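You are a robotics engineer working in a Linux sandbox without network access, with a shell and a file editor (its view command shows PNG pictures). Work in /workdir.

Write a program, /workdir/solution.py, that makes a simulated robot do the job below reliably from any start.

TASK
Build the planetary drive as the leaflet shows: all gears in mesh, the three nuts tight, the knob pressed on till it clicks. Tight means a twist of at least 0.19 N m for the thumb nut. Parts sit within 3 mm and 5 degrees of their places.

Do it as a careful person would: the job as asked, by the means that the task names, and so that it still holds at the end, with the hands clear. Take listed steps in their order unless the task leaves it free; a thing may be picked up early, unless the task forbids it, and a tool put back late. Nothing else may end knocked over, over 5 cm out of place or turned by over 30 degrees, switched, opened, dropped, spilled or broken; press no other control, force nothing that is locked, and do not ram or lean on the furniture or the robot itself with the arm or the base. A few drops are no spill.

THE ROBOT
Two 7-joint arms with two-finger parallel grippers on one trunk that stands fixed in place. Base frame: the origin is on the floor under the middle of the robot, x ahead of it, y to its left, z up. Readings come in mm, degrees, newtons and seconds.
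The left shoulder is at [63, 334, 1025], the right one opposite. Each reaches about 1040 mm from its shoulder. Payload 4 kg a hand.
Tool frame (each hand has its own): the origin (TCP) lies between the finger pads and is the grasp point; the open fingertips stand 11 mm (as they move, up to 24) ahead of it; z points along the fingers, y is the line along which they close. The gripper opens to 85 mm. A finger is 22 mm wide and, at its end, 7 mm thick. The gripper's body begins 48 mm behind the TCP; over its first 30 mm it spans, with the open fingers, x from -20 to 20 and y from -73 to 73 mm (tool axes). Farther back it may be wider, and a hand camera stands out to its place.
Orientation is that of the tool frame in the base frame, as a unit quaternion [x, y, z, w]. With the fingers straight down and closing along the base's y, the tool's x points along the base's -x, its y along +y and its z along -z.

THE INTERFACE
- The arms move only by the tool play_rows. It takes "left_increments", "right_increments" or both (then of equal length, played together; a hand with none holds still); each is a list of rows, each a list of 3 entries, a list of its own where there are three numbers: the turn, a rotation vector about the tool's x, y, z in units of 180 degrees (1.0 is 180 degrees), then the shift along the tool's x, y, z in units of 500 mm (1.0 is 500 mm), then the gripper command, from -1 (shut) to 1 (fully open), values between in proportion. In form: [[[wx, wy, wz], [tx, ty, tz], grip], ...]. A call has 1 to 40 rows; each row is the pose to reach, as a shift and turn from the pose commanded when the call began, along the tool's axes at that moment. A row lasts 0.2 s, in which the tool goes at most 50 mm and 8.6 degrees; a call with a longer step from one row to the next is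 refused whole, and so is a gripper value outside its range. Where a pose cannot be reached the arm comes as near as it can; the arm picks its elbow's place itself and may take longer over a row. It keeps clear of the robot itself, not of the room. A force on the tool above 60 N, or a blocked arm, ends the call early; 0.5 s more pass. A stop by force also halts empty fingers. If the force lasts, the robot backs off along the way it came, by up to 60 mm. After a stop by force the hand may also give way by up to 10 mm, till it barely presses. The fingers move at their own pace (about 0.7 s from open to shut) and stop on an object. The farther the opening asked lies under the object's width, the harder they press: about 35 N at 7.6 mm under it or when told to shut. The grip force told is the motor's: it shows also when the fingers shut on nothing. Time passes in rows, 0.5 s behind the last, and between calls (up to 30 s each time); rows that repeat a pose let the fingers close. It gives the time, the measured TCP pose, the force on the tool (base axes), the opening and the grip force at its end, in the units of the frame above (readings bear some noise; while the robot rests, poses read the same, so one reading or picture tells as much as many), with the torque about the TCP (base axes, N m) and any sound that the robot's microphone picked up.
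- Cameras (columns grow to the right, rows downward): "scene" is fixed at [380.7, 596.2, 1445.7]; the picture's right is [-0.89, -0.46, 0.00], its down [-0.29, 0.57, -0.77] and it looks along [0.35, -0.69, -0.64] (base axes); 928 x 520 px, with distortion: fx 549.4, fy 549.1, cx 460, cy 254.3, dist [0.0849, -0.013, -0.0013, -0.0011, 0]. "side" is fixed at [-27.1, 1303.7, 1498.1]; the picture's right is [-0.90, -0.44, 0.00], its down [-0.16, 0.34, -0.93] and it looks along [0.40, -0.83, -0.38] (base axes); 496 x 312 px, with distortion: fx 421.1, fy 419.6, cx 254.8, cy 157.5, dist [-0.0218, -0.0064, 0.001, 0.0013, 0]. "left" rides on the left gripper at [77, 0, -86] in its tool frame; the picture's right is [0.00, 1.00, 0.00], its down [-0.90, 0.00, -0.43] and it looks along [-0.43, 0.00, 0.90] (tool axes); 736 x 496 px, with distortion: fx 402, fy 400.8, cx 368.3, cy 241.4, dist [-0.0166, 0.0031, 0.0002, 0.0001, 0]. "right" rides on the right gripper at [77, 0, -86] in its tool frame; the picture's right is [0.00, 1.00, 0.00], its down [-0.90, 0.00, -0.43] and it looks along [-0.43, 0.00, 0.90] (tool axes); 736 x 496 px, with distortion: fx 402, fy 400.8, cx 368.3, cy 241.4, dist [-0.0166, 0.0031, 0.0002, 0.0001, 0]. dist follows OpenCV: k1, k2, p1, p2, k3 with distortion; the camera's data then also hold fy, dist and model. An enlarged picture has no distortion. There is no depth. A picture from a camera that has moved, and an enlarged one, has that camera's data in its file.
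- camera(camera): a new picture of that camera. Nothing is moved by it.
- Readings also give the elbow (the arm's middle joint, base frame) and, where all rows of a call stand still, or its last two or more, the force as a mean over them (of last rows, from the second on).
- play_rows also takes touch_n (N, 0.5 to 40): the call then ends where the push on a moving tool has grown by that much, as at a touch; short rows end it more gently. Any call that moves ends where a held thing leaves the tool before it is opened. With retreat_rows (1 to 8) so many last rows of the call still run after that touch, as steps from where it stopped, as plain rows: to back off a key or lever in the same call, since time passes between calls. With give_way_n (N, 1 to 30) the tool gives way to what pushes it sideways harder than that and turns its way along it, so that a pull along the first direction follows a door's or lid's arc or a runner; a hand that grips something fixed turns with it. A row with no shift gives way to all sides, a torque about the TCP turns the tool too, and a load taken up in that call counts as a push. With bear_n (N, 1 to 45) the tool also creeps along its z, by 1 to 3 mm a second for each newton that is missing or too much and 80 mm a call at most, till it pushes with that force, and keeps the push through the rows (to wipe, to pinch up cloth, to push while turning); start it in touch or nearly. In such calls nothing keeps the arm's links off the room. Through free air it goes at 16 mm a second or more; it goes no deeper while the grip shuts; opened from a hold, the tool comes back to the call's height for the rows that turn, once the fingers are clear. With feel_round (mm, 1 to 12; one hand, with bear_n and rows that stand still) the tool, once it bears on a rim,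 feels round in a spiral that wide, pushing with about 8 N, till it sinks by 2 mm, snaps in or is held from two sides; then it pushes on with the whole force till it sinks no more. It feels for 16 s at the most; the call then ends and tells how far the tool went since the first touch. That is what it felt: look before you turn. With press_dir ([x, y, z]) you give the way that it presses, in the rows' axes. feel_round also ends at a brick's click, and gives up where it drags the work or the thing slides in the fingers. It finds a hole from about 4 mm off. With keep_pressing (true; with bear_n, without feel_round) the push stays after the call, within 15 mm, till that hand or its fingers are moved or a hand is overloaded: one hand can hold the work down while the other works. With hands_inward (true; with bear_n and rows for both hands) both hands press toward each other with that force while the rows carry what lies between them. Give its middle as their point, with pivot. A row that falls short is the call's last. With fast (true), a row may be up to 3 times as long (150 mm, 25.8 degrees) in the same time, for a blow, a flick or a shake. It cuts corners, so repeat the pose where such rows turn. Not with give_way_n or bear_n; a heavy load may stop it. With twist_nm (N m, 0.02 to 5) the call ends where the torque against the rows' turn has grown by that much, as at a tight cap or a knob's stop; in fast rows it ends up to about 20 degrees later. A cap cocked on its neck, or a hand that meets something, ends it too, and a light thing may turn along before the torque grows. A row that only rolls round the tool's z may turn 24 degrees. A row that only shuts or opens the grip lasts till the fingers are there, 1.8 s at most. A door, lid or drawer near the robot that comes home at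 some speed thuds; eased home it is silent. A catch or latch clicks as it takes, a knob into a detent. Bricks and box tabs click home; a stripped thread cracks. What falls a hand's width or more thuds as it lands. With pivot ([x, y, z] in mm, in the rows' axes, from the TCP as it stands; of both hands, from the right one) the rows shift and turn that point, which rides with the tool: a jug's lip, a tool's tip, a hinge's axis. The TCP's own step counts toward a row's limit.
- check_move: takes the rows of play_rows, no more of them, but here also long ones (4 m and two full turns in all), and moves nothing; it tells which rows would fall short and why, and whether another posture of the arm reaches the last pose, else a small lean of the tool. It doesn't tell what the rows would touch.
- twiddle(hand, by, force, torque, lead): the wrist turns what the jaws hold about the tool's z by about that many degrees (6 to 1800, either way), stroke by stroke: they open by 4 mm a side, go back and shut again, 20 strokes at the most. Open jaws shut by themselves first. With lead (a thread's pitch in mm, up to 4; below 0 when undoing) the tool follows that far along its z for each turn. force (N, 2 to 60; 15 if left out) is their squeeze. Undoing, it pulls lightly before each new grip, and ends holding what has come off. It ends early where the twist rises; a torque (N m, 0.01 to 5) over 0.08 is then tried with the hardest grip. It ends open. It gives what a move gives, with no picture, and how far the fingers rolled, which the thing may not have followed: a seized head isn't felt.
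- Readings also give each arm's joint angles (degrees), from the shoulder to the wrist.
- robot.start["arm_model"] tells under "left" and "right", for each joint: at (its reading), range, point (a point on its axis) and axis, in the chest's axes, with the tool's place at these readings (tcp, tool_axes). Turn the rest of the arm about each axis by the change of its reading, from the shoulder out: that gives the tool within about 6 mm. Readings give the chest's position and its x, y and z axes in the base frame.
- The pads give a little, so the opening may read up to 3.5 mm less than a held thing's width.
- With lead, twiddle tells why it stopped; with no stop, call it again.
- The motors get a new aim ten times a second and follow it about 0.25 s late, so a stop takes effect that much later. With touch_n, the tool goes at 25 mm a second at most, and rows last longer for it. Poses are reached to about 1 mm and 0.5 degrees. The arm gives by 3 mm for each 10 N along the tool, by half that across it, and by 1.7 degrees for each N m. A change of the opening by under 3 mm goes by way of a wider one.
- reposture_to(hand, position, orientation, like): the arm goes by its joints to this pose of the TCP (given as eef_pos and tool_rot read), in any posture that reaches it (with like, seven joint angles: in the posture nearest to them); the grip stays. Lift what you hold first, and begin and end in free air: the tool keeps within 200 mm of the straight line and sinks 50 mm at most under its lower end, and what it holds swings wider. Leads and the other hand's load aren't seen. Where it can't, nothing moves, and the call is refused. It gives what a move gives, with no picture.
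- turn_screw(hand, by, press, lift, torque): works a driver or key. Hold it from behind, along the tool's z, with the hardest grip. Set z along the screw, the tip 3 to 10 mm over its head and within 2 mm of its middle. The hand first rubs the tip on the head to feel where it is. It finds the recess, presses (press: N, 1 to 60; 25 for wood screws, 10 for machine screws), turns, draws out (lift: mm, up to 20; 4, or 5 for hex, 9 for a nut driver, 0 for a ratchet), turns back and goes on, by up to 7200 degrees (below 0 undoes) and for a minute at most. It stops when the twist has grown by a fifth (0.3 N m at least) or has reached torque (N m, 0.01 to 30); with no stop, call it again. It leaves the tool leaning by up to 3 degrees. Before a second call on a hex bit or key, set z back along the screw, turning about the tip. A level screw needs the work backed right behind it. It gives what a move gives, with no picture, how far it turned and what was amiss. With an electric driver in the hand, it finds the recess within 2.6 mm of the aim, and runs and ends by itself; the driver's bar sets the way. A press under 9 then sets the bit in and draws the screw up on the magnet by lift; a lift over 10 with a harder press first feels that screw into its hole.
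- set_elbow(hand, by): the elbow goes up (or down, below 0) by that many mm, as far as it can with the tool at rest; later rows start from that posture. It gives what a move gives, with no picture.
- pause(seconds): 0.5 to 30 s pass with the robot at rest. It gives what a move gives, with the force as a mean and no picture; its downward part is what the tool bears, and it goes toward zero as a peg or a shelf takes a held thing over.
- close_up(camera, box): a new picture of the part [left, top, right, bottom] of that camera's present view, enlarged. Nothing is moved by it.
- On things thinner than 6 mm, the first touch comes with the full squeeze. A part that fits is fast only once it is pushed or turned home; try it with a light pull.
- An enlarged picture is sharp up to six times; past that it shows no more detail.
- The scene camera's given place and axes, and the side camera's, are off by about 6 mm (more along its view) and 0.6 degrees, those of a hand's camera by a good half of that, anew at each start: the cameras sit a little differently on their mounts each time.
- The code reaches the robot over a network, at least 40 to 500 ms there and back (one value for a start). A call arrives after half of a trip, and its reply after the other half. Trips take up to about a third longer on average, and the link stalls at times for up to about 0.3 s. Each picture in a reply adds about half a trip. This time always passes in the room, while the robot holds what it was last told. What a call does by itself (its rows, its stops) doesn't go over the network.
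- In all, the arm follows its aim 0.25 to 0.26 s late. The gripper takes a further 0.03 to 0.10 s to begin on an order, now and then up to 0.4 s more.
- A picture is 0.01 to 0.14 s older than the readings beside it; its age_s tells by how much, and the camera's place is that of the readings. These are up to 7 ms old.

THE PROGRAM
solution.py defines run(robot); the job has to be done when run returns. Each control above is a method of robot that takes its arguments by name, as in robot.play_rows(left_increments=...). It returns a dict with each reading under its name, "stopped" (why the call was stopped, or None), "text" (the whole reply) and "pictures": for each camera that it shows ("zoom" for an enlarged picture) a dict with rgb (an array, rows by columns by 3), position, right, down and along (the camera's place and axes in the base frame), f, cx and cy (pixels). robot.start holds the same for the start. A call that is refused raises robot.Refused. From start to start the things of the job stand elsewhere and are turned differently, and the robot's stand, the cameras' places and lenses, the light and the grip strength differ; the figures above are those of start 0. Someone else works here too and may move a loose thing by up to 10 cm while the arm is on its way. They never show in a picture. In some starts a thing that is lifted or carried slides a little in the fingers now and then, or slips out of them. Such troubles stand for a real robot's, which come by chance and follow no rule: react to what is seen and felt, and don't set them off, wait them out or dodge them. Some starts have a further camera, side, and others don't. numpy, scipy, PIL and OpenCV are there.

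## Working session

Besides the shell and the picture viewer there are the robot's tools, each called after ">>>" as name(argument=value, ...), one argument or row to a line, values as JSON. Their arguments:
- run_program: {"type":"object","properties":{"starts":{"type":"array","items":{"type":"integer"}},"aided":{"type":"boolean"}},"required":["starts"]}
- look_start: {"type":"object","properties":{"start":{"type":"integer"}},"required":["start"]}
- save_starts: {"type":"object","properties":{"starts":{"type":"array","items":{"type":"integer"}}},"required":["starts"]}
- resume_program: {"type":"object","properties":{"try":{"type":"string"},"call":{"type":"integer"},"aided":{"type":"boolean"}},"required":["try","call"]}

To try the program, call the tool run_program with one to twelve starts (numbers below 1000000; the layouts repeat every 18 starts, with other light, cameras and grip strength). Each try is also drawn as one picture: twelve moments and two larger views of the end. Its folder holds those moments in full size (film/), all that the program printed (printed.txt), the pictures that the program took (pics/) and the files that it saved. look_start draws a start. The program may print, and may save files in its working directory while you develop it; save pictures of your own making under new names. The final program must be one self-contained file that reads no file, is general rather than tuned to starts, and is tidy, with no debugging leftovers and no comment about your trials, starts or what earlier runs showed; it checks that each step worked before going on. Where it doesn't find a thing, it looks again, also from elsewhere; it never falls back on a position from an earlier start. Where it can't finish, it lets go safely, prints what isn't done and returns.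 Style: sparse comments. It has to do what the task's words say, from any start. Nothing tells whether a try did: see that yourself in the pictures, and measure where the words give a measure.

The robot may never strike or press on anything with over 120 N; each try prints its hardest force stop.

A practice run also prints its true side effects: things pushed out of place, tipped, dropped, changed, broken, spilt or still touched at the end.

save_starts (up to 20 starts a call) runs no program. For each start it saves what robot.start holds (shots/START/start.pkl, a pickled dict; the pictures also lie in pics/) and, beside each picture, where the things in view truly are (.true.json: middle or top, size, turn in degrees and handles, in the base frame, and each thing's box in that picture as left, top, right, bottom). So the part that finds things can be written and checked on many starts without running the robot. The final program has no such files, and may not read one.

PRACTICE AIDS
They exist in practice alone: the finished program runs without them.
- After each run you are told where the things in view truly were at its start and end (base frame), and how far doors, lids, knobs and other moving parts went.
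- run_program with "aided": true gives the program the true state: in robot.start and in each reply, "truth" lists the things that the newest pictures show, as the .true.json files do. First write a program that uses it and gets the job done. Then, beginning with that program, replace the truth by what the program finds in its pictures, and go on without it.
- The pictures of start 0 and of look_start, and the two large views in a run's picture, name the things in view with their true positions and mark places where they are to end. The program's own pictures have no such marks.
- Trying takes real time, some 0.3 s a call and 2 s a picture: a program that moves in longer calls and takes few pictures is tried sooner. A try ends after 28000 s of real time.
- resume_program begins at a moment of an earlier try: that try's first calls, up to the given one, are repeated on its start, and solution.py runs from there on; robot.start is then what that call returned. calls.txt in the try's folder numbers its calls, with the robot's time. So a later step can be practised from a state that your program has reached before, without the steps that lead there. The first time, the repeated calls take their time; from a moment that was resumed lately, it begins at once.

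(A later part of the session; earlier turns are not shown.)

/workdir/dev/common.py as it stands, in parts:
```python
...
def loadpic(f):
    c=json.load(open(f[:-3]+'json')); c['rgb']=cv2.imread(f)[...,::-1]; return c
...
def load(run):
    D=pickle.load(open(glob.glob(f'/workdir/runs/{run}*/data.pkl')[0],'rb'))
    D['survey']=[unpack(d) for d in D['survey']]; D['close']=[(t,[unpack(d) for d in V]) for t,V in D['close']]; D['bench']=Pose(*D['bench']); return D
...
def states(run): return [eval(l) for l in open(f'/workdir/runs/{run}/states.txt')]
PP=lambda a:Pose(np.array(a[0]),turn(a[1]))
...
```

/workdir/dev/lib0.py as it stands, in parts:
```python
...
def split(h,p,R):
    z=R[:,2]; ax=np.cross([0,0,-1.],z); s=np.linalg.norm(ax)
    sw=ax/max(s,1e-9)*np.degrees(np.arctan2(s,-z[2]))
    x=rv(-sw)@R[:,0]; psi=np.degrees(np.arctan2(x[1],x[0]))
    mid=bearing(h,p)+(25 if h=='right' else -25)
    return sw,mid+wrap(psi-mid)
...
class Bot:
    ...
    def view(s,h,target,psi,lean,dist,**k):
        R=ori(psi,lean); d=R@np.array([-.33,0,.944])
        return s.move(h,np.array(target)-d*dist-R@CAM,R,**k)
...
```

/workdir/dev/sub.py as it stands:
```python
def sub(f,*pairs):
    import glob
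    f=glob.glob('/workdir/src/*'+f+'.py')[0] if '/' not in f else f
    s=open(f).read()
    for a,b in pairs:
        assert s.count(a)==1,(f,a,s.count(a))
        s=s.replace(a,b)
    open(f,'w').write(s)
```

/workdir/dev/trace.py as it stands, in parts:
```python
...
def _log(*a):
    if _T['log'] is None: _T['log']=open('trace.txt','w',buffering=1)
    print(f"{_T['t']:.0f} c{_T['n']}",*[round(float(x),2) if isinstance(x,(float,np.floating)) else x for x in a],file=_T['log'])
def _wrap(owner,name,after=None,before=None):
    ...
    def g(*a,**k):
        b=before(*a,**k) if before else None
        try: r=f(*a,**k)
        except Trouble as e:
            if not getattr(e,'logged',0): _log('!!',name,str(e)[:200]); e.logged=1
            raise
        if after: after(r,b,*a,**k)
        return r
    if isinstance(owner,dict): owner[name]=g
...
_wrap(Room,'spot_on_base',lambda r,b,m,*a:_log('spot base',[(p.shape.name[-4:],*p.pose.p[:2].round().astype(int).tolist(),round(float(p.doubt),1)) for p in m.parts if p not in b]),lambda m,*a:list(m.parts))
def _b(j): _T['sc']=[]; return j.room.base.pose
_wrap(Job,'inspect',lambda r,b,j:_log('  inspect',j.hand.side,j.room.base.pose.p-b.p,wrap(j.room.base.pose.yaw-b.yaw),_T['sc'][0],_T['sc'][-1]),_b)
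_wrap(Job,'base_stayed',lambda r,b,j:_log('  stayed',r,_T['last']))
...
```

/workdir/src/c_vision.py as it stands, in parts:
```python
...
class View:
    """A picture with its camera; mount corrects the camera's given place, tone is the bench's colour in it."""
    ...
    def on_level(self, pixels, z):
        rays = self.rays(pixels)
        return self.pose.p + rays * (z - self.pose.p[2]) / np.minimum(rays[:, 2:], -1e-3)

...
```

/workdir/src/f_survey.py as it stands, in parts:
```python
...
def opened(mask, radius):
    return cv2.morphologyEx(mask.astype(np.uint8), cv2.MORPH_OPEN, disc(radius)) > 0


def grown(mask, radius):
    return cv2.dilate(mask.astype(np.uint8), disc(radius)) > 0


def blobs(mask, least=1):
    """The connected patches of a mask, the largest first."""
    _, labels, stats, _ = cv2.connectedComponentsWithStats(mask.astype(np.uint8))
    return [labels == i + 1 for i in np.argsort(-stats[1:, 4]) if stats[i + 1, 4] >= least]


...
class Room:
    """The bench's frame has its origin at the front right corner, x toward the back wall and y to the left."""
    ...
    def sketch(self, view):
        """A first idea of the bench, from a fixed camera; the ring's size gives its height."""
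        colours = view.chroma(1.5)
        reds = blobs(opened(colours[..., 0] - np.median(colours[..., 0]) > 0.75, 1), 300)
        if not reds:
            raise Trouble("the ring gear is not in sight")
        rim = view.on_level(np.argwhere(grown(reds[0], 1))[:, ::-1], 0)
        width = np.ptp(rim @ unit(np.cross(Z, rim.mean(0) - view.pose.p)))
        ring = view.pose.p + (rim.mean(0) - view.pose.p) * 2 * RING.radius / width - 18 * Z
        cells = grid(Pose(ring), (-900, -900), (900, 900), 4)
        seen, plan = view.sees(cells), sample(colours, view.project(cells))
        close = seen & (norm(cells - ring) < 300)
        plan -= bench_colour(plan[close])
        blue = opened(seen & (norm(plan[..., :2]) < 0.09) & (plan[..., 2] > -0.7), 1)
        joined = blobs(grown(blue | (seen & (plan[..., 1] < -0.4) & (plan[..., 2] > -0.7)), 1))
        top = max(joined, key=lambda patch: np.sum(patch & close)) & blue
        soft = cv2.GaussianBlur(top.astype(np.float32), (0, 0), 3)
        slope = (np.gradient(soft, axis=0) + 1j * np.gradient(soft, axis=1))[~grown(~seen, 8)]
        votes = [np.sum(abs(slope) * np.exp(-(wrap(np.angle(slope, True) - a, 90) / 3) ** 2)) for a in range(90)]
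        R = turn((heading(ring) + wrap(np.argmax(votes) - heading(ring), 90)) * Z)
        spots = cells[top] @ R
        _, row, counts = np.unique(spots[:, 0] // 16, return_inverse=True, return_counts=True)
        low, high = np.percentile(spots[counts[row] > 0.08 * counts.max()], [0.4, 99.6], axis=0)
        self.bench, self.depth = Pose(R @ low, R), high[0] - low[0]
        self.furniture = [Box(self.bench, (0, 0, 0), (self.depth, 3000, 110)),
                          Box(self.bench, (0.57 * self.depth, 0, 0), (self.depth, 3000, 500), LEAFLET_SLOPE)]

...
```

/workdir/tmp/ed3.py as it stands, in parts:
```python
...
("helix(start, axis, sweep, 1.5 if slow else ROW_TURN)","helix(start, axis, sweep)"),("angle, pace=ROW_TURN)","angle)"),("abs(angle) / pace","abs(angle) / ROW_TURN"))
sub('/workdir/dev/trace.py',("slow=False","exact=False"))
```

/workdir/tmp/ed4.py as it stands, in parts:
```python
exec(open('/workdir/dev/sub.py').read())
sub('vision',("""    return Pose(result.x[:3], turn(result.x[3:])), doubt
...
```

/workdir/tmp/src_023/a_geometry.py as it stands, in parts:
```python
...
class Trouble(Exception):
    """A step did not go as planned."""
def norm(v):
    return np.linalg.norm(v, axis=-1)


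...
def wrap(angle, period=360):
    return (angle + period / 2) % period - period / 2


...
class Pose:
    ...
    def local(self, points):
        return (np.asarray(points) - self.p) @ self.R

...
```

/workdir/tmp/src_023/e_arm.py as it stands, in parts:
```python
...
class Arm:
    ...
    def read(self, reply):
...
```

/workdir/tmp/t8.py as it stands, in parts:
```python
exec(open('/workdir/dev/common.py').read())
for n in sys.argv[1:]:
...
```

>>> run_program(
  starts=[21,31,32,33,34,35,36,37,38,45,46,47],
)

```text
start 21: the program crashed; ended at 125 s after 51 calls; force stops 0; side effects: none; picture: runs/024_start21/film.png
truly, at the start (base frame, mm): drive base middle [717.0, -109.0, 783.0], turned -94.0 degrees; brass bush middle [769.0, -222.0, 756.0], turned -45.0 degrees; planet gear middle [826.0, 253.0, 753.0], turned 76.0 degrees; brass bush middle [568.0, -390.0, 748.0], turned -144.0 degrees; planet gear middle [563.0, 105.0, 747.0], turned -2.0 degrees; brass bush middle [822.0, -279.0, 756.0], turned -152.0 degrees; planet gear middle [562.0, 272.0, 747.0], turned 84.0 degrees; sun gear middle [592.0, -54.0, 762.0], turned 163.0 degrees; ring gear middle [735.0, 88.0, 755.0], turned -90.0 degrees; gear cover middle [752.0, -398.0, 756.0], turned -88.0 degrees; thumb nut middle [737.0, -299.0, 755.0], turned -176.0 degrees; thumb nut middle [725.0, -513.0, 747.0], turned -66.0 degrees; thumb nut middle [562.0, -129.0, 747.0], turned -119.0 degrees; hand knob middle [582.0, -228.0, 750.0], turned 72.0 degrees; ring gear board middle [707.0, 135.0, 744.0], turned -90.0 degrees; sun gear board middle [715.0, -344.0, 744.0], turned -88.0 degrees
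truly, at the end (base frame, mm): drive base middle [717.0, -109.0, 783.0], turned -94.0 degrees; brass bush middle [769.0, -222.0, 756.0], turned -45.0 degrees; planet gear middle [826.0, 253.0, 753.0], turned 76.0 degrees; planet gear middle [563.0, 105.0, 747.0], turned -2.0 degrees; brass bush middle [822.0, -279.0, 756.0], turned -152.0 degrees; planet gear middle [562.0, 272.0, 747.0], turned 84.0 degrees; sun gear middle [592.0, -54.0, 762.0], turned 163.0 degrees; ring gear middle [735.0, 88.0, 755.0], turned -90.0 degrees; gear cover middle [752.0, -398.0, 756.0], turned -88.0 degrees; thumb nut middle [737.0, -299.0, 755.0], turned -176.0 degrees; thumb nut middle [562.0, -129.0, 747.0], turned -119.0 degrees; hand knob middle [582.0, -228.0, 750.0], turned 72.0 degrees; sun gear board middle [715.0, -344.0, 744.0], turned -88.0 degrees; leaflet middle [941.0, -110.0, 873.0], turned -90.0 degrees; knurled nut middle [636.0, 550.0, 830.0], turned -90.0 degrees; ring gear board middle [707.0, 135.0, 744.0], turned -90.0 degrees
Traceback (most recent call last):
  File "solution.py", line 2043, in run
    try: _run(r)
         ~~~~^^^
  File "solution.py", line 1958, in run
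    task()
    ~~~~^^
  File "solution.py", line 1940, in build
    self.persist(self.prepare)
    ~~~~~~~~~~~~^^^^^^^^^^^^^^
  File "solution.py", line 1934, in persist
    return task(*args)
  File "solution.py", line 1576, in prepare
    close = self.inspect(4)
  File "solution.py", line 1975, in g
    b=before(*a,**k) if before else None
      ~~~~~~^^^^^^^^
TypeError: _b() takes 1 positional argument but 2 were given

start 31: the program crashed; ended at 107 s after 49 calls; force stops 0; side effects: none; picture: runs/024_start31/film.png
truly, at the start (base frame, mm): drive base middle [726.0, -117.0, 783.0], turned -82.0 degrees; brass bush middle [565.0, -188.0, 748.0], turned 168.0 degrees; planet gear middle [796.0, 285.0, 747.0], turned 148.0 degrees; brass bush middle [724.0, -493.0, 748.0], turned -93.0 degrees; planet gear middle [922.0, 172.0, 747.0], turned 142.0 degrees; brass bush middle [568.0, -349.0, 748.0], turned 5.0 degrees; planet gear middle [581.0, -7.0, 752.0], turned 168.0 degrees; sun gear middle [569.0, -130.0, 762.0], turned -129.0 degrees; ring gear middle [734.0, 80.0, 755.0], turned -88.0 degrees; gear cover middle [687.0, -327.0, 756.0], turned -167.0 degrees; thumb nut middle [552.0, -465.0, 747.0], turned -16.0 degrees; thumb nut middle [548.0, -232.0, 747.0], turned -5.0 degrees; thumb nut middle [928.0, -395.0, 747.0], turned 161.0 degrees; hand knob middle [554.0, 176.0, 750.0], turned -134.0 degrees; sun gear board middle [707.0, -355.0, 744.0], turned -90.0 degrees; ring gear board middle [705.0, 127.0, 744.0], turned -88.0 degrees
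truly, at the end (base frame, mm): drive base middle [726.0, -117.0, 783.0], turned -82.0 degrees; brass bush middle [565.0, -188.0, 748.0], turned 168.0 degrees; planet gear middle [796.0, 285.0, 747.0], turned 148.0 degrees; planet gear middle [922.0, 172.0, 747.0], turned 142.0 degrees; brass bush middle [568.0, -349.0, 748.0], turned 5.0 degrees; planet gear middle [581.0, -7.0, 752.0], turned 168.0 degrees; sun gear middle [569.0, -130.0, 762.0], turned -129.0 degrees; ring gear middle [734.0, 80.0, 755.0], turned -88.0 degrees; gear cover middle [687.0, -327.0, 756.0], turned -167.0 degrees; thumb nut middle [552.0, -465.0, 747.0], turned -16.0 degrees; thumb nut middle [548.0, -232.0, 747.0], turned -5.0 degrees; thumb nut middle [928.0, -395.0, 747.0], turned 161.0 degrees; hand knob middle [554.0, 176.0, 750.0], turned -134.0 degrees; sun gear board middle [707.0, -355.0, 744.0], turned -90.0 degrees; leaflet middle [941.0, -110.0, 873.0], turned -90.0 degrees; knurled nut middle [636.0, 550.0, 830.0], turned -90.0 degrees
Traceback (most recent call last):
  File "solution.py", line 2043, in run
    try: _run(r)
         ~~~~^^^
  File "solution.py", line 1958, in run
    task()
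    ~~~~^^
  File "solution.py", line 1940, in build
    self.persist(self.prepare)
    ~~~~~~~~~~~~^^^^^^^^^^^^^^
  File "solution.py", line 1934, in persist
    return task(*args)
  File "solution.py", line 1576, in prepare
    close = self.inspect(4)
  File "solution.py", line 1975, in g
    b=before(*a,**k) if before else None
      ~~~~~~^^^^^^^^
TypeError: _b() takes 1 positional argument but 2 were given

start 32: the program crashed; ended at 120 s after 49 calls; force stops 0; side effects: none; picture: runs/024_start32/film.png
truly, at the start (base frame, mm): drive base middle [711.0, -97.0, 783.0], turned -89.0 degrees; brass bush middle [568.0, -472.0, 748.0], turned -178.0 degrees; planet gear middle [568.0, 108.0, 754.0], turned -162.0 degrees; brass bush middle [545.0, -148.0, 748.0], turned -133.0 degrees; planet gear middle [777.0, 274.0, 753.0], turned -172.0 degrees; brass bush middle [569.0, -187.0, 748.0], turned 70.0 degrees; planet gear middle [578.0, 305.0, 747.0], turned 95.0 degrees; sun gear middle [568.0, -300.0, 762.0], turned 122.0 degrees; ring gear middle [714.0, 85.0, 755.0], turned -92.0 degrees; gear cover middle [750.0, -421.0, 756.0], turned -88.0 degrees; thumb nut middle [568.0, -43.0, 747.0], turned 83.0 degrees; thumb nut middle [671.0, -260.0, 755.0], turned -118.0 degrees; thumb nut middle [786.0, -312.0, 755.0], turned 142.0 degrees; hand knob middle [897.0, 169.0, 750.0], turned 46.0 degrees; ring gear board middle [687.0, 133.0, 744.0], turned -92.0 degrees
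truly, at the end (base frame, mm): drive base middle [711.0, -97.0, 783.0], turned -89.0 degrees; brass bush middle [568.0, -472.0, 748.0], turned -178.0 degrees; planet gear middle [568.0, 108.0, 754.0], turned -162.0 degrees; brass bush middle [545.0, -148.0, 748.0], turned -133.0 degrees; planet gear middle [777.0, 274.0, 753.0], turned -172.0 degrees; brass bush middle [569.0, -187.0, 748.0], turned 70.0 degrees; planet gear middle [578.0, 305.0, 747.0], turned 95.0 degrees; sun gear middle [568.0, -300.0, 762.0], turned 122.0 degrees; ring gear middle [714.0, 85.0, 755.0], turned -92.0 degrees; gear cover middle [750.0, -421.0, 756.0], turned -88.0 degrees; thumb nut middle [568.0, -43.0, 747.0], turned 83.0 degrees; thumb nut middle [671.0, -260.0, 755.0], turned -118.0 degrees; thumb nut middle [786.0, -312.0, 755.0], turned 142.0 degrees; hand knob middle [897.0, 169.0, 750.0], turned 46.0 degrees; leaflet middle [941.0, -110.0, 873.0], turned -90.0 degrees; sun gear board middle [713.0, -367.0, 744.0], turned -88.0 degrees
Traceback (most recent call last):
  File "solution.py", line 2043, in run
    try: _run(r)
         ~~~~^^^
  File "solution.py", line 1958, in run
    task()
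    ~~~~^^
  File "solution.py", line 1940, in build
    self.persist(self.prepare)
    ~~~~~~~~~~~~^^^^^^^^^^^^^^
  File "solution.py", line 1934, in persist
    return task(*args)
  File "solution.py", line 1576, in prepare
    close = self.inspect(4)
  File "solution.py", line 1975, in g
    b=before(*a,**k) if before else None
      ~~~~~~^^^^^^^^
TypeError: _b() takes 1 positional argument but 2 were given

start 33: the program crashed; ended at 128 s after 55 calls; force stops 0; side effects: none; picture: runs/024_start33/film.png
truly, at the start (base frame, mm): drive base middle [736.0, -74.0, 783.0], turned -89.0 degrees; brass bush middle [629.0, 7.0, 748.0], turned 111.0 degrees; planet gear middle [729.0, 269.0, 755.0], turned -125.0 degrees; brass bush middle [575.0, -138.0, 748.0], turned -6.0 degrees; planet gear middle [536.0, 44.0, 747.0], turned -49.0 degrees; brass bush middle [705.0, 36.0, 748.0], turned 110.0 degrees; planet gear middle [560.0, 285.0, 747.0], turned -174.0 degrees; sun gear middle [561.0, -268.0, 762.0], turned -161.0 degrees; ring gear middle [735.0, 138.0, 755.0], turned -90.0 degrees; gear cover middle [720.0, -400.0, 756.0], turned 135.0 degrees; thumb nut middle [618.0, -122.0, 747.0], turned -40.0 degrees; thumb nut middle [557.0, -180.0, 747.0], turned -89.0 degrees; thumb nut middle [740.0, -257.0, 755.0], turned -82.0 degrees; hand knob middle [571.0, -68.0, 750.0], turned 55.0 degrees; sun gear board middle [707.0, -305.0, 744.0], turned -90.0 degrees; ring gear board middle [707.0, 185.0, 744.0], turned -90.0 degrees
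truly, at the end (base frame, mm): drive base middle [736.0, -74.0, 783.0], turned -89.0 degrees; brass bush middle [629.0, 7.0, 748.0], turned 111.0 degrees; planet gear middle [729.0, 269.0, 755.0], turned -125.0 degrees; brass bush middle [575.0, -138.0, 748.0], turned -6.0 degrees; planet gear middle [536.0, 44.0, 747.0], turned -49.0 degrees; brass bush middle [705.0, 36.0, 748.0], turned 110.0 degrees; planet gear middle [560.0, 285.0, 747.0], turned -174.0 degrees; sun gear middle [561.0, -268.0, 762.0], turned -161.0 degrees; ring gear middle [735.0, 138.0, 755.0], turned -90.0 degrees; gear cover middle [720.0, -400.0, 756.0], turned 135.0 degrees; thumb nut middle [618.0, -122.0, 747.0], turned -40.0 degrees; thumb nut middle [557.0, -180.0, 747.0], turned -89.0 degrees; thumb nut middle [740.0, -257.0, 755.0], turned -82.0 degrees; hand knob middle [571.0, -68.0, 750.0], turned 55.0 degrees; leaflet middle [950.0, -30.0, 873.0], turned -89.0 degrees; sun gear board middle [707.0, -305.0, 744.0], turned -90.0 degrees
Traceback (most recent call last):
  File "solution.py", line 2043, in run
    try: _run(r)
         ~~~~^^^
  File "solution.py", line 1958, in run
    task()
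    ~~~~^^
  File "solution.py", line 1940, in build
    self.persist(self.prepare)
    ~~~~~~~~~~~~^^^^^^^^^^^^^^
  File "solution.py", line 1934, in persist
    return task(*args)
  File "solution.py", line 1576, in prepare
    close = self.inspect(4)
  File "solution.py", line 1975, in g
    b=before(*a,**k) if before else None
      ~~~~~~^^^^^^^^
TypeError: _b() takes 1 positional argument but 2 were given

start 34: the program crashed; ended at 101 s after 47 calls; force stops 0; side effects: none; picture: runs/024_start34/film.png
truly, at the start (base frame, mm): drive base middle [726.0, -107.0, 783.0], turned -92.0 degrees; brass bush middle [637.0, -340.0, 756.0], turned 13.0 degrees; planet gear middle [870.0, 189.0, 747.0], turned 36.0 degrees; brass bush middle [781.0, -299.0, 756.0], turned -38.0 degrees; planet gear middle [568.0, 301.0, 747.0], turned -22.0 degrees; brass bush middle [560.0, -386.0, 748.0], turned 10.0 degrees; planet gear middle [587.0, -91.0, 747.0], turned -25.0 degrees; sun gear middle [598.0, -451.0, 770.0], turned -169.0 degrees; ring gear middle [720.0, 103.0, 755.0], turned -1.0 degrees; gear cover middle [769.0, -451.0, 756.0], turned -132.0 degrees; thumb nut middle [554.0, -330.0, 747.0], turned -109.0 degrees; thumb nut middle [666.0, -263.0, 755.0], turned -166.0 degrees; thumb nut middle [593.0, -185.0, 747.0], turned -120.0 degrees; hand knob middle [531.0, 98.0, 750.0], turned -174.0 degrees; ring gear board middle [681.0, 133.0, 744.0], turned -92.0 degrees; sun gear board middle [705.0, -367.0, 744.0], turned -90.0 degrees
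truly, at the end (base frame, mm): drive base middle [726.0, -107.0, 783.0], turned -92.0 degrees; brass bush middle [637.0, -340.0, 756.0], turned 13.0 degrees; planet gear middle [870.0, 189.0, 747.0], turned 36.0 degrees; brass bush middle [781.0, -299.0, 756.0], turned -38.0 degrees; planet gear middle [568.0, 301.0, 747.0], turned -22.0 degrees; brass bush middle [560.0, -386.0, 748.0], turned 10.0 degrees; planet gear middle [587.0, -91.0, 747.0], turned -25.0 degrees; sun gear middle [598.0, -451.0, 770.0], turned -169.0 degrees; ring gear middle [720.0, 103.0, 755.0], turned -1.0 degrees; gear cover middle [769.0, -451.0, 756.0], turned -132.0 degrees; thumb nut middle [554.0, -330.0, 747.0], turned -109.0 degrees; thumb nut middle [666.0, -263.0, 755.0], turned -166.0 degrees; thumb nut middle [593.0, -185.0, 747.0], turned -120.0 degrees; hand knob middle [531.0, 98.0, 750.0], turned -174.0 degrees; leaflet middle [940.0, -121.0, 873.0], turned -88.0 degrees; sun gear board middle [705.0, -367.0, 744.0], turned -90.0 degrees
Traceback (most recent call last):
  File "solution.py", line 2043, in run
    try: _run(r)
         ~~~~^^^
  File "solution.py", line 1958, in run
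    task()
    ~~~~^^
  File "solution.py", line 1940, in build
    self.persist(self.prepare)
    ~~~~~~~~~~~~^^^^^^^^^^^^^^
  File "solution.py", line 1934, in persist
    return task(*args)
  File "solution.py", line 1576, in prepare
    close = self.inspect(4)
  File "solution.py", line 1975, in g
    b=before(*a,**k) if before else None
      ~~~~~~^^^^^^^^
TypeError: _b() takes 1 positional argument but 2 were given

start 35: the program crashed; ended at 122 s after 49 calls; force stops 0; side effects: none; picture: runs/024_start35/film.png
truly, at the start (base frame, mm): drive base middle [731.0, -93.0, 783.0], turned -88.0 degrees; brass bush middle [568.0, -167.0, 748.0], turned 23.0 degrees; planet gear middle [923.0, 238.0, 747.0], turned -65.0 degrees; brass bush middle [648.0, -364.0, 756.0], turned 94.0 degrees; planet gear middle [596.0, -95.0, 747.0], turned 130.0 degrees; brass bush middle [551.0, -451.0, 748.0], turned 117.0 degrees; planet gear middle [592.0, 167.0, 754.0], turned -11.0 degrees; sun gear middle [559.0, -351.0, 762.0], turned 76.0 degrees; ring gear middle [735.0, 88.0, 755.0], turned -90.0 degrees; gear cover middle [745.0, -407.0, 756.0], turned -92.0 degrees; thumb nut middle [749.0, -511.0, 747.0], turned -143.0 degrees; thumb nut middle [559.0, -294.0, 747.0], turned -128.0 degrees; thumb nut middle [616.0, -485.0, 750.0], turned -9.0 degrees; hand knob middle [567.0, -243.0, 750.0], turned -100.0 degrees; sun gear board middle [712.0, -350.0, 744.0], turned -92.0 degrees; ring gear board middle [707.0, 135.0, 744.0], turned -90.0 degrees
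truly, at the end (base frame, mm): drive base middle [731.0, -93.0, 783.0], turned -88.0 degrees; brass bush middle [568.0, -167.0, 748.0], turned 23.0 degrees; planet gear middle [923.0, 238.0, 747.0], turned -65.0 degrees; planet gear middle [596.0, -95.0, 747.0], turned 130.0 degrees; planet gear middle [592.0, 167.0, 754.0], turned -11.0 degrees; sun gear middle [559.0, -351.0, 762.0], turned 76.0 degrees; ring gear middle [735.0, 88.0, 755.0], turned -90.0 degrees; gear cover middle [745.0, -407.0, 756.0], turned -92.0 degrees; thumb nut middle [559.0, -294.0, 747.0], turned -128.0 degrees; thumb nut middle [616.0, -485.0, 750.0], turned -9.0 degrees; hand knob middle [567.0, -243.0, 750.0], turned -100.0 degrees; leaflet middle [941.0, -126.0, 873.0], turned -90.0 degrees; sun gear board middle [712.0, -350.0, 744.0], turned -92.0 degrees; ring gear board middle [707.0, 135.0, 744.0], turned -90.0 degrees; knurled nut middle [636.0, 550.0, 830.0], turned -90.0 degrees; rack jaw middle [670.0, 540.0, 817.0], turned 90.0 degrees
Traceback (most recent call last):
  File "solution.py", line 2043, in run
    try: _run(r)
         ~~~~^^^
  File "solution.py", line 1958, in run
    task()
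    ~~~~^^
  File "solution.py", line 1940, in build
    self.persist(self.prepare)
    ~~~~~~~~~~~~^^^^^^^^^^^^^^
  File "solution.py", line 1934, in persist
    return task(*args)
  File "solution.py", line 1576, in prepare
    close = self.inspect(4)
  File "solution.py", line 1975, in g
    b=before(*a,**k) if before else None
      ~~~~~~^^^^^^^^
TypeError: _b() takes 1 positional argument but 2 were given

start 36: the program crashed; ended at 139 s after 53 calls; force stops 0; side effects: none; picture: runs/024_start36/film.png
truly, at the start (base frame, mm): drive base middle [721.0, -102.0, 783.0], turned -83.0 degrees; brass bush middle [656.0, -514.0, 746.0], turned -176.0 degrees; planet gear middle [600.0, 239.0, 755.0], turned 155.0 degrees; brass bush middle [566.0, -261.0, 748.0], turned 59.0 degrees; planet gear middle [578.0, -40.0, 747.0], turned -94.0 degrees; brass bush middle [535.0, -207.0, 748.0], turned -119.0 degrees; planet gear middle [880.0, 164.0, 747.0], turned 167.0 degrees; sun gear middle [528.0, -470.0, 762.0], turned -45.0 degrees; ring gear middle [723.0, 95.0, 755.0], turned -86.0 degrees; gear cover middle [759.0, -443.0, 756.0], turned -73.0 degrees; thumb nut middle [696.0, -319.0, 755.0], turned -129.0 degrees; thumb nut middle [566.0, -149.0, 747.0], turned -112.0 degrees; thumb nut middle [561.0, -304.0, 747.0], turned -90.0 degrees; hand knob middle [583.0, 144.0, 758.0], turned 143.0 degrees; ring gear board middle [692.0, 140.0, 744.0], turned -86.0 degrees; sun gear board middle [706.0, -369.0, 744.0], turned -90.0 degrees
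truly, at the end (base frame, mm): drive base middle [721.0, -102.0, 783.0], turned -83.0 degrees; brass bush middle [656.0, -514.0, 746.0], turned -176.0 degrees; planet gear middle [600.0, 239.0, 755.0], turned 155.0 degrees; brass bush middle [566.0, -261.0, 748.0], turned 59.0 degrees; planet gear middle [578.0, -40.0, 747.0], turned -94.0 degrees; brass bush middle [535.0, -207.0, 748.0], turned -119.0 degrees; planet gear middle [880.0, 164.0, 747.0], turned 167.0 degrees; sun gear middle [528.0, -470.0, 762.0], turned -45.0 degrees; ring gear middle [723.0, 95.0, 755.0], turned -86.0 degrees; gear cover middle [759.0, -443.0, 756.0], turned -73.0 degrees; thumb nut middle [696.0, -319.0, 755.0], turned -129.0 degrees; thumb nut middle [566.0, -149.0, 747.0], turned -112.0 degrees; thumb nut middle [561.0, -304.0, 747.0], turned -90.0 degrees; hand knob middle [583.0, 144.0, 758.0], turned 143.0 degrees; leaflet middle [941.0, -110.0, 873.0], turned -90.0 degrees; sun gear board middle [706.0, -369.0, 744.0], turned -90.0 degrees
Traceback (most recent call last):
  File "solution.py", line 2043, in run
    try: _run(r)
         ~~~~^^^
  File "solution.py", line 1958, in run
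    task()
    ~~~~^^
  File "solution.py", line 1940, in build
    self.persist(self.prepare)
    ~~~~~~~~~~~~^^^^^^^^^^^^^^
  File "solution.py", line 1934, in persist
    return task(*args)
  File "solution.py", line 1576, in prepare
    close = self.inspect(4)
  File "solution.py", line 1975, in g
    b=before(*a,**k) if before else None
      ~~~~~~^^^^^^^^
TypeError: _b() takes 1 positional argument but 2 were given

start 37: the program crashed; ended at 120 s after 53 calls; force stops 0; side effects: none; picture: runs/024_start37/film.png
truly, at the start (base frame, mm): drive base middle [732.0, -110.0, 783.0], turned -90.0 degrees; brass bush middle [622.0, -336.0, 756.0], turned -23.0 degrees; planet gear middle [881.0, 183.0, 747.0], turned -8.0 degrees; brass bush middle [573.0, -512.0, 748.0], turned -25.0 degrees; planet gear middle [584.0, 111.0, 753.0], turned 0.0 degrees; brass bush middle [768.0, -299.0, 756.0], turned 135.0 degrees; planet gear middle [614.0, 207.0, 755.0], turned -157.0 degrees; sun gear middle [572.0, -90.0, 762.0], turned -147.0 degrees; ring gear middle [744.0, 63.0, 755.0], turned 176.0 degrees; gear cover middle [793.0, -435.0, 756.0], turned 93.0 degrees; thumb nut middle [557.0, -258.0, 747.0], turned 167.0 degrees; thumb nut middle [565.0, -192.0, 747.0], turned -114.0 degrees; thumb nut middle [655.0, -218.0, 751.0], turned 16.0 degrees; hand knob middle [573.0, 54.0, 750.0], turned -174.0 degrees; sun gear board middle [707.0, -355.0, 744.0], turned -90.0 degrees; ring gear board middle [707.0, 135.0, 744.0], turned -90.0 degrees
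truly, at the end (base frame, mm): drive base middle [732.0, -110.0, 783.0], turned -90.0 degrees; brass bush middle [622.0, -336.0, 756.0], turned -23.0 degrees; planet gear middle [881.0, 183.0, 747.0], turned -8.0 degrees; brass bush middle [573.0, -512.0, 748.0], turned -25.0 degrees; planet gear middle [584.0, 111.0, 753.0], turned 0.0 degrees; brass bush middle [768.0, -299.0, 756.0], turned 135.0 degrees; planet gear middle [614.0, 207.0, 755.0], turned -157.0 degrees; sun gear middle [572.0, -90.0, 762.0], turned -147.0 degrees; ring gear middle [744.0, 63.0, 755.0], turned 176.0 degrees; gear cover middle [793.0, -435.0, 756.0], turned 93.0 degrees; thumb nut middle [557.0, -258.0, 747.0], turned 167.0 degrees; thumb nut middle [565.0, -192.0, 747.0], turned -114.0 degrees; thumb nut middle [655.0, -218.0, 751.0], turned 16.0 degrees; hand knob middle [573.0, 54.0, 750.0], turned -174.0 degrees; leaflet middle [941.0, -110.0, 873.0], turned -90.0 degrees; sun gear board middle [707.0, -355.0, 744.0], turned -90.0 degrees
Traceback (most recent call last):
  File "solution.py", line 2043, in run
    try: _run(r)
         ~~~~^^^
  File "solution.py", line 1958, in run
    task()
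    ~~~~^^
  File "solution.py", line 1940, in build
    self.persist(self.prepare)
    ~~~~~~~~~~~~^^^^^^^^^^^^^^
  File "solution.py", line 1934, in persist
    return task(*args)
  File "solution.py", line 1576, in prepare
    close = self.inspect(4)
  File "solution.py", line 1975, in g
    b=before(*a,**k) if before else None
      ~~~~~~^^^^^^^^
TypeError: _b() takes 1 positional argument but 2 were given

start 38: the program crashed; ended at 1 s after 1 calls; force stops 0; side effects: none; picture: runs/024_start38/film.png
truly, at the start (base frame, mm): drive base middle [736.0, -73.0, 783.0], turned -94.0 degrees; brass bush middle [612.0, -47.0, 748.0], turned -34.0 degrees; planet gear middle [892.0, 279.0, 747.0], turned -166.0 degrees; brass bush middle [569.0, -130.0, 748.0], turned 167.0 degrees; planet gear middle [743.0, 295.0, 755.0], turned -112.0 degrees; brass bush middle [553.0, -241.0, 748.0], turned -53.0 degrees; planet gear middle [572.0, 270.0, 753.0], turned 52.0 degrees; sun gear middle [597.0, 12.0, 762.0], turned -37.0 degrees; ring gear middle [719.0, 147.0, 755.0], turned -91.0 degrees; gear cover middle [730.0, -391.0, 756.0], turned -177.0 degrees; thumb nut middle [569.0, -338.0, 747.0], turned 77.0 degrees; thumb nut middle [634.0, -221.0, 755.0], turned -102.0 degrees; thumb nut middle [683.0, -256.0, 755.0], turned -7.0 degrees; hand knob middle [563.0, 116.0, 753.0], turned -73.0 degrees; ring gear board middle [692.0, 195.0, 744.0], turned -91.0 degrees; new pinion middle [677.0, 410.0, 754.0], turned -90.0 degrees
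truly, at the end (base frame, mm): drive base middle [736.0, -73.0, 783.0], turned -94.0 degrees; brass bush middle [612.0, -47.0, 748.0], turned -34.0 degrees; planet gear middle [892.0, 279.0, 747.0], turned -166.0 degrees; brass bush middle [569.0, -130.0, 748.0], turned 167.0 degrees; planet gear middle [743.0, 295.0, 755.0], turned -112.0 degrees; brass bush middle [553.0, -241.0, 748.0], turned -53.0 degrees; planet gear middle [572.0, 270.0, 753.0], turned 52.0 degrees; sun gear middle [597.0, 12.0, 762.0], turned -37.0 degrees; ring gear middle [719.0, 147.0, 755.0], turned -91.0 degrees; gear cover middle [730.0, -391.0, 756.0], turned -177.0 degrees; thumb nut middle [569.0, -338.0, 747.0], turned 77.0 degrees; thumb nut middle [634.0, -221.0, 755.0], turned -102.0 degrees; thumb nut middle [683.0, -256.0, 755.0], turned -7.0 degrees; hand knob middle [563.0, 116.0, 753.0], turned -73.0 degrees; ring gear board middle [692.0, 195.0, 744.0], turned -91.0 degrees; new pinion middle [677.0, 410.0, 754.0], turned -90.0 degrees
Traceback (most recent call last):
  File "solution.py", line 2043, in run
    try: _run(r)
         ~~~~^^^
  File "solution.py", line 1958, in run
    task()
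    ~~~~^^
  File "solution.py", line 1940, in build
    self.persist(self.prepare)
    ~~~~~~~~~~~~^^^^^^^^^^^^^^
  File "solution.py", line 1934, in persist
    return task(*args)
  File "solution.py", line 1573, in prepare
    measure(sum(views.values(), []))
    ~~~~~~~^^^^^^^^^^^^^^^^^^^^^^^^^
  File "solution.py", line 1177, in find_base
    body = plan.share["any"] - plan.share["bench"] - plan.share["wood"] - plan.share["green"]
           ~~~~~~~~~~^^^^^^^
KeyError: 'any'

start 45: the program crashed; ended at 131 s after 49 calls; force stops 0; side effects: none; picture: runs/024_start45/film.png
truly, at the start (base frame, mm): drive base middle [660.0, -206.0, 783.0], turned 16.0 degrees; brass bush middle [837.0, -354.0, 746.0], turned -97.0 degrees; planet gear middle [956.0, 71.0, 747.0], turned 65.0 degrees; brass bush middle [562.0, -521.0, 748.0], turned -58.0 degrees; planet gear middle [552.0, 61.0, 747.0], turned 47.0 degrees; brass bush middle [721.0, -605.0, 748.0], turned -20.0 degrees; planet gear middle [581.0, -30.0, 752.0], turned 58.0 degrees; sun gear middle [661.0, -347.0, 770.0], turned -107.0 degrees; ring gear middle [735.0, -12.0, 755.0], turned -90.0 degrees; gear cover middle [742.0, -510.0, 756.0], turned -90.0 degrees; thumb nut middle [618.0, -453.0, 755.0], turned -60.0 degrees; thumb nut middle [548.0, -338.0, 747.0], turned -96.0 degrees; thumb nut middle [733.0, -365.0, 755.0], turned -179.0 degrees; hand knob middle [521.0, -198.0, 750.0], turned -149.0 degrees; sun gear board middle [707.0, -455.0, 744.0], turned -90.0 degrees
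truly, at the end (base frame, mm): drive base middle [660.0, -206.0, 783.0], turned 16.0 degrees; brass bush middle [837.0, -354.0, 746.0], turned -97.0 degrees; planet gear middle [956.0, 71.0, 747.0], turned 65.0 degrees; brass bush middle [562.0, -521.0, 748.0], turned -58.0 degrees; planet gear middle [552.0, 61.0, 747.0], turned 47.0 degrees; brass bush middle [721.0, -605.0, 748.0], turned -20.0 degrees; planet gear middle [581.0, -30.0, 752.0], turned 58.0 degrees; sun gear middle [661.0, -347.0, 770.0], turned -107.0 degrees; ring gear middle [735.0, -12.0, 755.0], turned -90.0 degrees; gear cover middle [742.0, -510.0, 756.0], turned -90.0 degrees; thumb nut middle [618.0, -453.0, 755.0], turned -60.0 degrees; thumb nut middle [548.0, -338.0, 747.0], turned -96.0 degrees; thumb nut middle [733.0, -365.0, 755.0], turned -179.0 degrees; hand knob middle [521.0, -198.0, 750.0], turned -149.0 degrees; sun gear board middle [707.0, -455.0, 744.0], turned -90.0 degrees; leaflet middle [948.0, -228.0, 873.0], turned -91.0 degrees
Traceback (most recent call last):
  File "solution.py", line 2043, in run
    try: _run(r)
         ~~~~^^^
  File "solution.py", line 1958, in run
    task()
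    ~~~~^^
  File "solution.py", line 1940, in build
    self.persist(self.prepare)
    ~~~~~~~~~~~~^^^^^^^^^^^^^^
  File "solution.py", line 1934, in persist
    return task(*args)
  File "solution.py", line 1576, in prepare
    close = self.inspect(4)
  File "solution.py", line 1975, in g
    b=before(*a,**k) if before else None
      ~~~~~~^^^^^^^^
TypeError: _b() takes 1 positional argument but 2 were given

start 46: the program crashed; ended at 78 s after 34 calls; force stops 0; side effects: none; picture: runs/024_start46/film.png
truly, at the start (base frame, mm): drive base middle [595.0, 440.0, 783.0], turned -45.0 degrees; brass bush middle [706.0, 151.0, 756.0], turned 12.0 degrees; planet gear middle [351.0, 641.0, 755.0], turned 41.0 degrees; brass bush middle [526.0, 273.0, 748.0], turned -94.0 degrees; planet gear middle [528.0, 794.0, 747.0], turned 22.0 degrees; brass bush middle [728.0, 309.0, 756.0], turned -14.0 degrees; planet gear middle [480.0, 332.0, 747.0], turned 128.0 degrees; sun gear middle [760.0, 352.0, 770.0], turned -46.0 degrees; ring gear middle [447.0, 556.0, 755.0], turned -48.0 degrees; gear cover middle [870.0, 233.0, 756.0], turned 180.0 degrees; thumb nut middle [768.0, 73.0, 750.0], turned 8.0 degrees; thumb nut middle [662.0, 283.0, 755.0], turned 122.0 degrees; thumb nut middle [674.0, 222.0, 755.0], turned 14.0 degrees; hand knob middle [557.0, 313.0, 750.0], turned -166.0 degrees; ring gear board middle [395.0, 572.0, 744.0], turned -48.0 degrees; leaflet middle [743.0, 587.0, 873.0], turned -45.0 degrees
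truly, at the end (base frame, mm): drive base middle [595.0, 440.0, 783.0], turned -45.0 degrees; planet gear middle [351.0, 641.0, 755.0], turned 41.0 degrees; brass bush middle [526.0, 273.0, 748.0], turned -94.0 degrees; planet gear middle [528.0, 794.0, 747.0], turned 22.0 degrees; brass bush middle [728.0, 309.0, 756.0], turned -14.0 degrees; planet gear middle [480.0, 332.0, 747.0], turned 128.0 degrees; sun gear middle [760.0, 352.0, 770.0], turned -46.0 degrees; ring gear middle [447.0, 556.0, 755.0], turned -48.0 degrees; gear cover middle [870.0, 233.0, 756.0], turned 180.0 degrees; thumb nut middle [768.0, 73.0, 750.0], turned 8.0 degrees; thumb nut middle [662.0, 283.0, 755.0], turned 122.0 degrees; thumb nut middle [674.0, 222.0, 755.0], turned 14.0 degrees; hand knob middle [557.0, 313.0, 750.0], turned -166.0 degrees; leaflet middle [743.0, 587.0, 873.0], turned -45.0 degrees; ring gear board middle [395.0, 572.0, 744.0], turned -48.0 degrees; door middle [369.0, -440.0, 999.0], turned to 0.0 degrees (shut 0.0, open 100.0)
truly, parts that move: door turns from 0 (shut) to 100 (open) degrees: 0 at the start, 0 to 0 on the way, 0 at the end
Traceback (most recent call last):
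  File "solution.py", line 2043, in run
    try: _run(r)
         ~~~~^^^
  File "solution.py", line 1958, in run
    task()
    ~~~~^^
  File "solution.py", line 1940, in build
    self.persist(self.prepare)
    ~~~~~~~~~~~~^^^^^^^^^^^^^^
  File "solution.py", line 1934, in persist
    return task(*args)
  File "solution.py", line 1576, in prepare
    close = self.inspect(4)
  File "solution.py", line 1975, in g
    b=before(*a,**k) if before else None
      ~~~~~~^^^^^^^^
TypeError: _b() takes 1 positional argument but 2 were given

start 47: the program crashed; ended at 128 s after 51 calls; force stops 0; side effects: none; picture: runs/024_start47/film.png
truly, at the start (base frame, mm): drive base middle [686.0, -167.0, 783.0], turned 95.0 degrees; brass bush middle [567.0, -195.0, 748.0], turned 163.0 degrees; planet gear middle [718.0, 196.0, 755.0], turned 133.0 degrees; brass bush middle [883.0, -426.0, 748.0], turned 39.0 degrees; planet gear middle [954.0, 143.0, 747.0], turned 139.0 degrees; brass bush middle [603.0, -341.0, 756.0], turned -65.0 degrees; planet gear middle [555.0, -95.0, 747.0], turned -1.0 degrees; sun gear middle [784.0, -388.0, 770.0], turned 44.0 degrees; ring gear middle [731.0, 33.0, 755.0], turned -89.0 degrees; gear cover middle [743.0, -525.0, 756.0], turned 172.0 degrees; thumb nut middle [535.0, -502.0, 747.0], turned -170.0 degrees; thumb nut middle [605.0, -268.0, 752.0], turned 0.0 degrees; thumb nut middle [708.0, -313.0, 755.0], turned 171.0 degrees; hand knob middle [560.0, 246.0, 750.0], turned -62.0 degrees; sun gear board middle [694.0, -420.0, 744.0], turned -95.0 degrees; ring gear board middle [702.0, 80.0, 744.0], turned -89.0 degrees
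truly, at the end (base frame, mm): drive base middle [686.0, -167.0, 783.0], turned 95.0 degrees; brass bush middle [567.0, -195.0, 748.0], turned 163.0 degrees; planet gear middle [718.0, 196.0, 755.0], turned 133.0 degrees; brass bush middle [883.0, -426.0, 748.0], turned 39.0 degrees; planet gear middle [954.0, 143.0, 747.0], turned 139.0 degrees; brass bush middle [603.0, -341.0, 756.0], turned -65.0 degrees; planet gear middle [555.0, -95.0, 747.0], turned -1.0 degrees; sun gear middle [784.0, -388.0, 770.0], turned 44.0 degrees; ring gear middle [731.0, 33.0, 755.0], turned -89.0 degrees; gear cover middle [743.0, -525.0, 756.0], turned 172.0 degrees; thumb nut middle [535.0, -502.0, 747.0], turned -170.0 degrees; thumb nut middle [605.0, -268.0, 752.0], turned 0.0 degrees; thumb nut middle [708.0, -313.0, 755.0], turned 171.0 degrees; hand knob middle [560.0, 246.0, 750.0], turned -62.0 degrees; sun gear board middle [694.0, -420.0, 744.0], turned -95.0 degrees; leaflet middle [949.0, -162.0, 873.0], turned -91.0 degrees
Traceback (most recent call last):
  File "solution.py", line 2043, in run
    try: _run(r)
         ~~~~^^^
  File "solution.py", line 1958, in run
    task()
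    ~~~~^^
  File "solution.py", line 1940, in build
    self.persist(self.prepare)
    ~~~~~~~~~~~~^^^^^^^^^^^^^^
  File "solution.py", line 1934, in persist
    return task(*args)
  File "solution.py", line 1576, in prepare
    close = self.inspect(4)
  File "solution.py", line 1975, in g
    b=before(*a,**k) if before else None
      ~~~~~~^^^^^^^^
TypeError: _b() takes 1 positional argument but 2 were given
```

```bash
cd /workdir && python3 - <<'EOF'
exec(open('/workdir/dev/sub.py').read())
sub('/workdir/dev/trace.py',("def _b(j):","def _b(j,*a):"),("lambda r,b,j:_log('  inspect'","lambda r,b,j,*a:_log('  inspect'"),
("        if after: after(r,b,*a,**k)\n","        try: after and after(r,b,*a,**k)\n        except Exception as e: _log('logerr',name,repr(e))\n"))
EOF
ls shots | tr '\n' ' '
```

```text
0 1 10 11 12 13 14 15 16 17 2 3 4 5 6 7 8 9 
```

View /workdir/runs/024_start38/pics/001_scene.png

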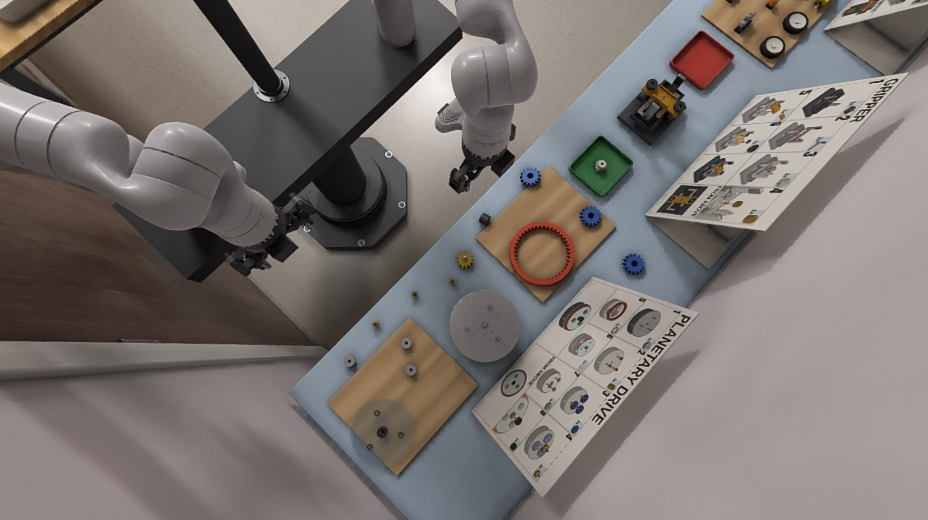

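>>> save_starts(
  starts=[100,101,102,103,104,105,106,107,108,109,110,111,112,113,114,115,116,117,118,119],
)

```text
shots/100: start.pkl, pics/000_scene.true.json, pics/000_right.true.json, pics/000_left.true.json, pics/000_side.true.json
shots/101: start.pkl, pics/000_scene.true.json, pics/000_right.true.json, pics/000_left.true.json, pics/000_side.true.json
shots/102: start.pkl, pics/000_scene.true.json, pics/000_right.true.json, pics/000_left.true.json, pics/000_side.true.json
shots/103: start.pkl, pics/000_scene.true.json, pics/000_right.true.json, pics/000_left.true.json, pics/000_side.true.json
shots/104: start.pkl, pics/000_scene.true.json, pics/000_right.true.json, pics/000_left.true.json, pics/000_side.true.json
shots/105: start.pkl, pics/000_scene.true.json, pics/000_right.true.json, pics/000_left.true.json, pics/000_side.true.json
shots/106: start.pkl, pics/000_scene.true.json, pics/000_right.true.json, pics/000_left.true.json, pics/000_side.true.json
shots/107: start.pkl, pics/000_scene.true.json, pics/000_right.true.json, pics/000_left.true.json, pics/000_side.true.json
shots/108: start.pkl, pics/000_scene.true.json, pics/000_right.true.json, pics/000_left.true.json, pics/000_side.true.json
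shots/109: start.pkl, pics/000_scene.true.json, pics/000_right.true.json, pics/000_left.true.json, pics/000_side.true.json
shots/110: start.pkl, pics/000_scene.true.json, pics/000_right.true.json, pics/000_left.true.json, pics/000_side.true.json
shots/111: start.pkl, pics/000_scene.true.json, pics/000_right.true.json, pics/000_left.true.json, pics/000_side.true.json
shots/112: start.pkl, pics/000_scene.true.json, pics/000_right.true.json, pics/000_left.true.json, pics/000_side.true.json
shots/113: start.pkl, pics/000_scene.true.json, pics/000_right.true.json, pics/000_left.true.json, pics/000_side.true.json
shots/114: start.pkl, pics/000_scene.true.json, pics/000_right.true.json, pics/000_left.true.json, pics/000_side.true.json
shots/115: start.pkl, pics/000_scene.true.json, pics/000_right.true.json, pics/000_left.true.json, pics/000_side.true.json
shots/116: start.pkl, pics/000_scene.true.json, pics/000_right.true.json, pics/000_left.true.json, pics/000_side.true.json
shots/117: start.pkl, pics/000_scene.true.json, pics/000_right.true.json, pics/000_left.true.json, pics/000_side.true.json
shots/118: start.pkl, pics/000_scene.true.json, pics/000_right.true.json, pics/000_left.true.json, pics/000_side.true.json
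shots/119: start.pkl, pics/000_scene.true.json, pics/000_right.true.json, pics/000_left.true.json, pics/000_side.true.json
```

>>> save_starts(
  starts=[120,121,122,123,124,125,126,127,128,129,130,131,132,133,134,135,136,137,138,139],
)

```text
shots/120: start.pkl, pics/000_scene.true.json, pics/000_right.true.json, pics/000_left.true.json, pics/000_side.true.json
shots/121: start.pkl, pics/000_scene.true.json, pics/000_right.true.json, pics/000_left.true.json, pics/000_side.true.json
shots/122: start.pkl, pics/000_scene.true.json, pics/000_right.true.json, pics/000_left.true.json, pics/000_side.true.json
shots/123: start.pkl, pics/000_scene.true.json, pics/000_right.true.json, pics/000_left.true.json, pics/000_side.true.json
shots/124: start.pkl, pics/000_scene.true.json, pics/000_right.true.json, pics/000_left.true.json, pics/000_side.true.json
shots/125: start.pkl, pics/000_scene.true.json, pics/000_right.true.json, pics/000_left.true.json, pics/000_side.true.json
shots/126: start.pkl, pics/000_scene.true.json, pics/000_right.true.json, pics/000_left.true.json, pics/000_side.true.json
shots/127: start.pkl, pics/000_scene.true.json, pics/000_right.true.json, pics/000_left.true.json, pics/000_side.true.json
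shots/128: start.pkl, pics/000_scene.true.json, pics/000_right.true.json, pics/000_left.true.json, pics/000_side.true.json
shots/129: start.pkl, pics/000_scene.true.json, pics/000_right.true.json, pics/000_left.true.json, pics/000_side.true.json
shots/130: start.pkl, pics/000_scene.true.json, pics/000_right.true.json, pics/000_left.true.json, pics/000_side.true.json
shots/131: start.pkl, pics/000_scene.true.json, pics/000_right.true.json, pics/000_left.true.json, pics/000_side.true.json
shots/132: start.pkl, pics/000_scene.true.json, pics/000_right.true.json, pics/000_left.true.json, pics/000_side.true.json
shots/133: start.pkl, pics/000_scene.true.json, pics/000_right.true.json, pics/000_left.true.json, pics/000_side.true.json
shots/134: start.pkl, pics/000_scene.true.json, pics/000_right.true.json, pics/000_left.true.json, pics/000_side.true.json
shots/135: start.pkl, pics/000_scene.true.json, pics/000_right.true.json, pics/000_left.true.json, pics/000_side.true.json
shots/136: start.pkl, pics/000_scene.true.json, pics/000_right.true.json, pics/000_left.true.json, pics/000_side.true.json
shots/137: start.pkl, pics/000_scene.true.json, pics/000_right.true.json, pics/000_left.true.json, pics/000_side.true.json
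shots/138: start.pkl, pics/000_scene.true.json, pics/000_right.true.json, pics/000_left.true.json, pics/000_side.true.json
shots/139: start.pkl, pics/000_scene.true.json, pics/000_right.true.json, pics/000_left.true.json, pics/000_side.true.json
```

```bash
cd /workdir && python3 - <<'EOF'
exec(open('/workdir/dev/sub.py').read())
sub('survey',("""        reds = blobs(opened(colours[..., 0] - np.median(colours[..., 0]) > 0.75, 1), 300)
        if not reds:
            raise Trouble("the ring gear is not in sight")
        rim = view.on_level(np.argwhere(grown(reds[0], 1))[:, ::-1], 0)
""","""        reds = blobs(opened(colours[..., 0] - np.median(colours[..., 0]) > 0.75, 1), 300)
        for rim in (view.on_level(np.argwhere(grown(red, 1))[:, ::-1], 0) for red in reds):
            middle, radius = cv2.minEnclosingCircle(rim[:, :2].astype(np.float32))
            if np.mean(norm(rim[:, :2] - middle) < radius / 2) < 0.1:
                break
        else:
            raise Trouble("the ring gear is not in sight")
"""))
EOF
cat > tmp/t10.py <<'EOF'
exec(open('/workdir/dev/common.py').read())
ref={}
for d in glob.glob('/workdir/runs/0[12]*/states.txt'):
    S=eval(open(d).readline()); ref[int(d.split('start')[1].split('/')[0])%18]=PP(S['bench'])
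F=[(int(f.split('/')[3]),f) for f in glob.glob('/workdir/shots/*/pics/000_scene.png')]+[(int(f.split('start')[1].split('/')[0]),f) for f in glob.glob('/workdir/runs/02[34]*/pics/001_scene.png')]
E=[]
for n,f in sorted(F,key=lambda a:(a[0]%18,a[0])):
    r=Room(); pic=pickle.load(open(f'/workdir/shots/{n}/start.pkl','rb'))['pictures']['scene'] if 'shots' in f else loadpic(f)
    try: r.sketch(View(pic))
    except Exception as e: print(n,'FAIL',repr(e)); continue
    b=ref.get(n%18,Pose(np.array([516,-528 if n%18!=15 else -478,740.])))
    e=np.r_[b.local(r.bench.p),wrap(r.bench.yaw-b.yaw),r.depth-524]; E.append(e)
    if (abs(e)>[25,40,22,2.5,30]).any(): print(n,n%18,e.round())
print(len(E),np.mean(E,0),np.std(E,0))
EOF
python3 tmp/t10.py
```

```text
18 0 [-36.  50.   6.   0.  28.]
38 2 [ -5. -18. -28.   0.   4.]
110 2 [-34.  -6. -50.   0.  28.]
4 4 [-26.  -8.   2.  -0.   8.]
112 4 [-10. 299. -10.  -0.  16.]
131 5 [  3.   9.  -3.   0. -32.]
117 9 [   9.   -1.   11.    0. -112.]
10 10 [-27.  -9.  -2.  -1.   3.]
46 10 [ 3. 41. 25.  0. -8.]
33 15 [-42.   6. -17.  -0.  40.]
82 [-7.   10.99  1.39 -0.02  0.57] [11.26 35.27 10.32  0.19 17.01]
```

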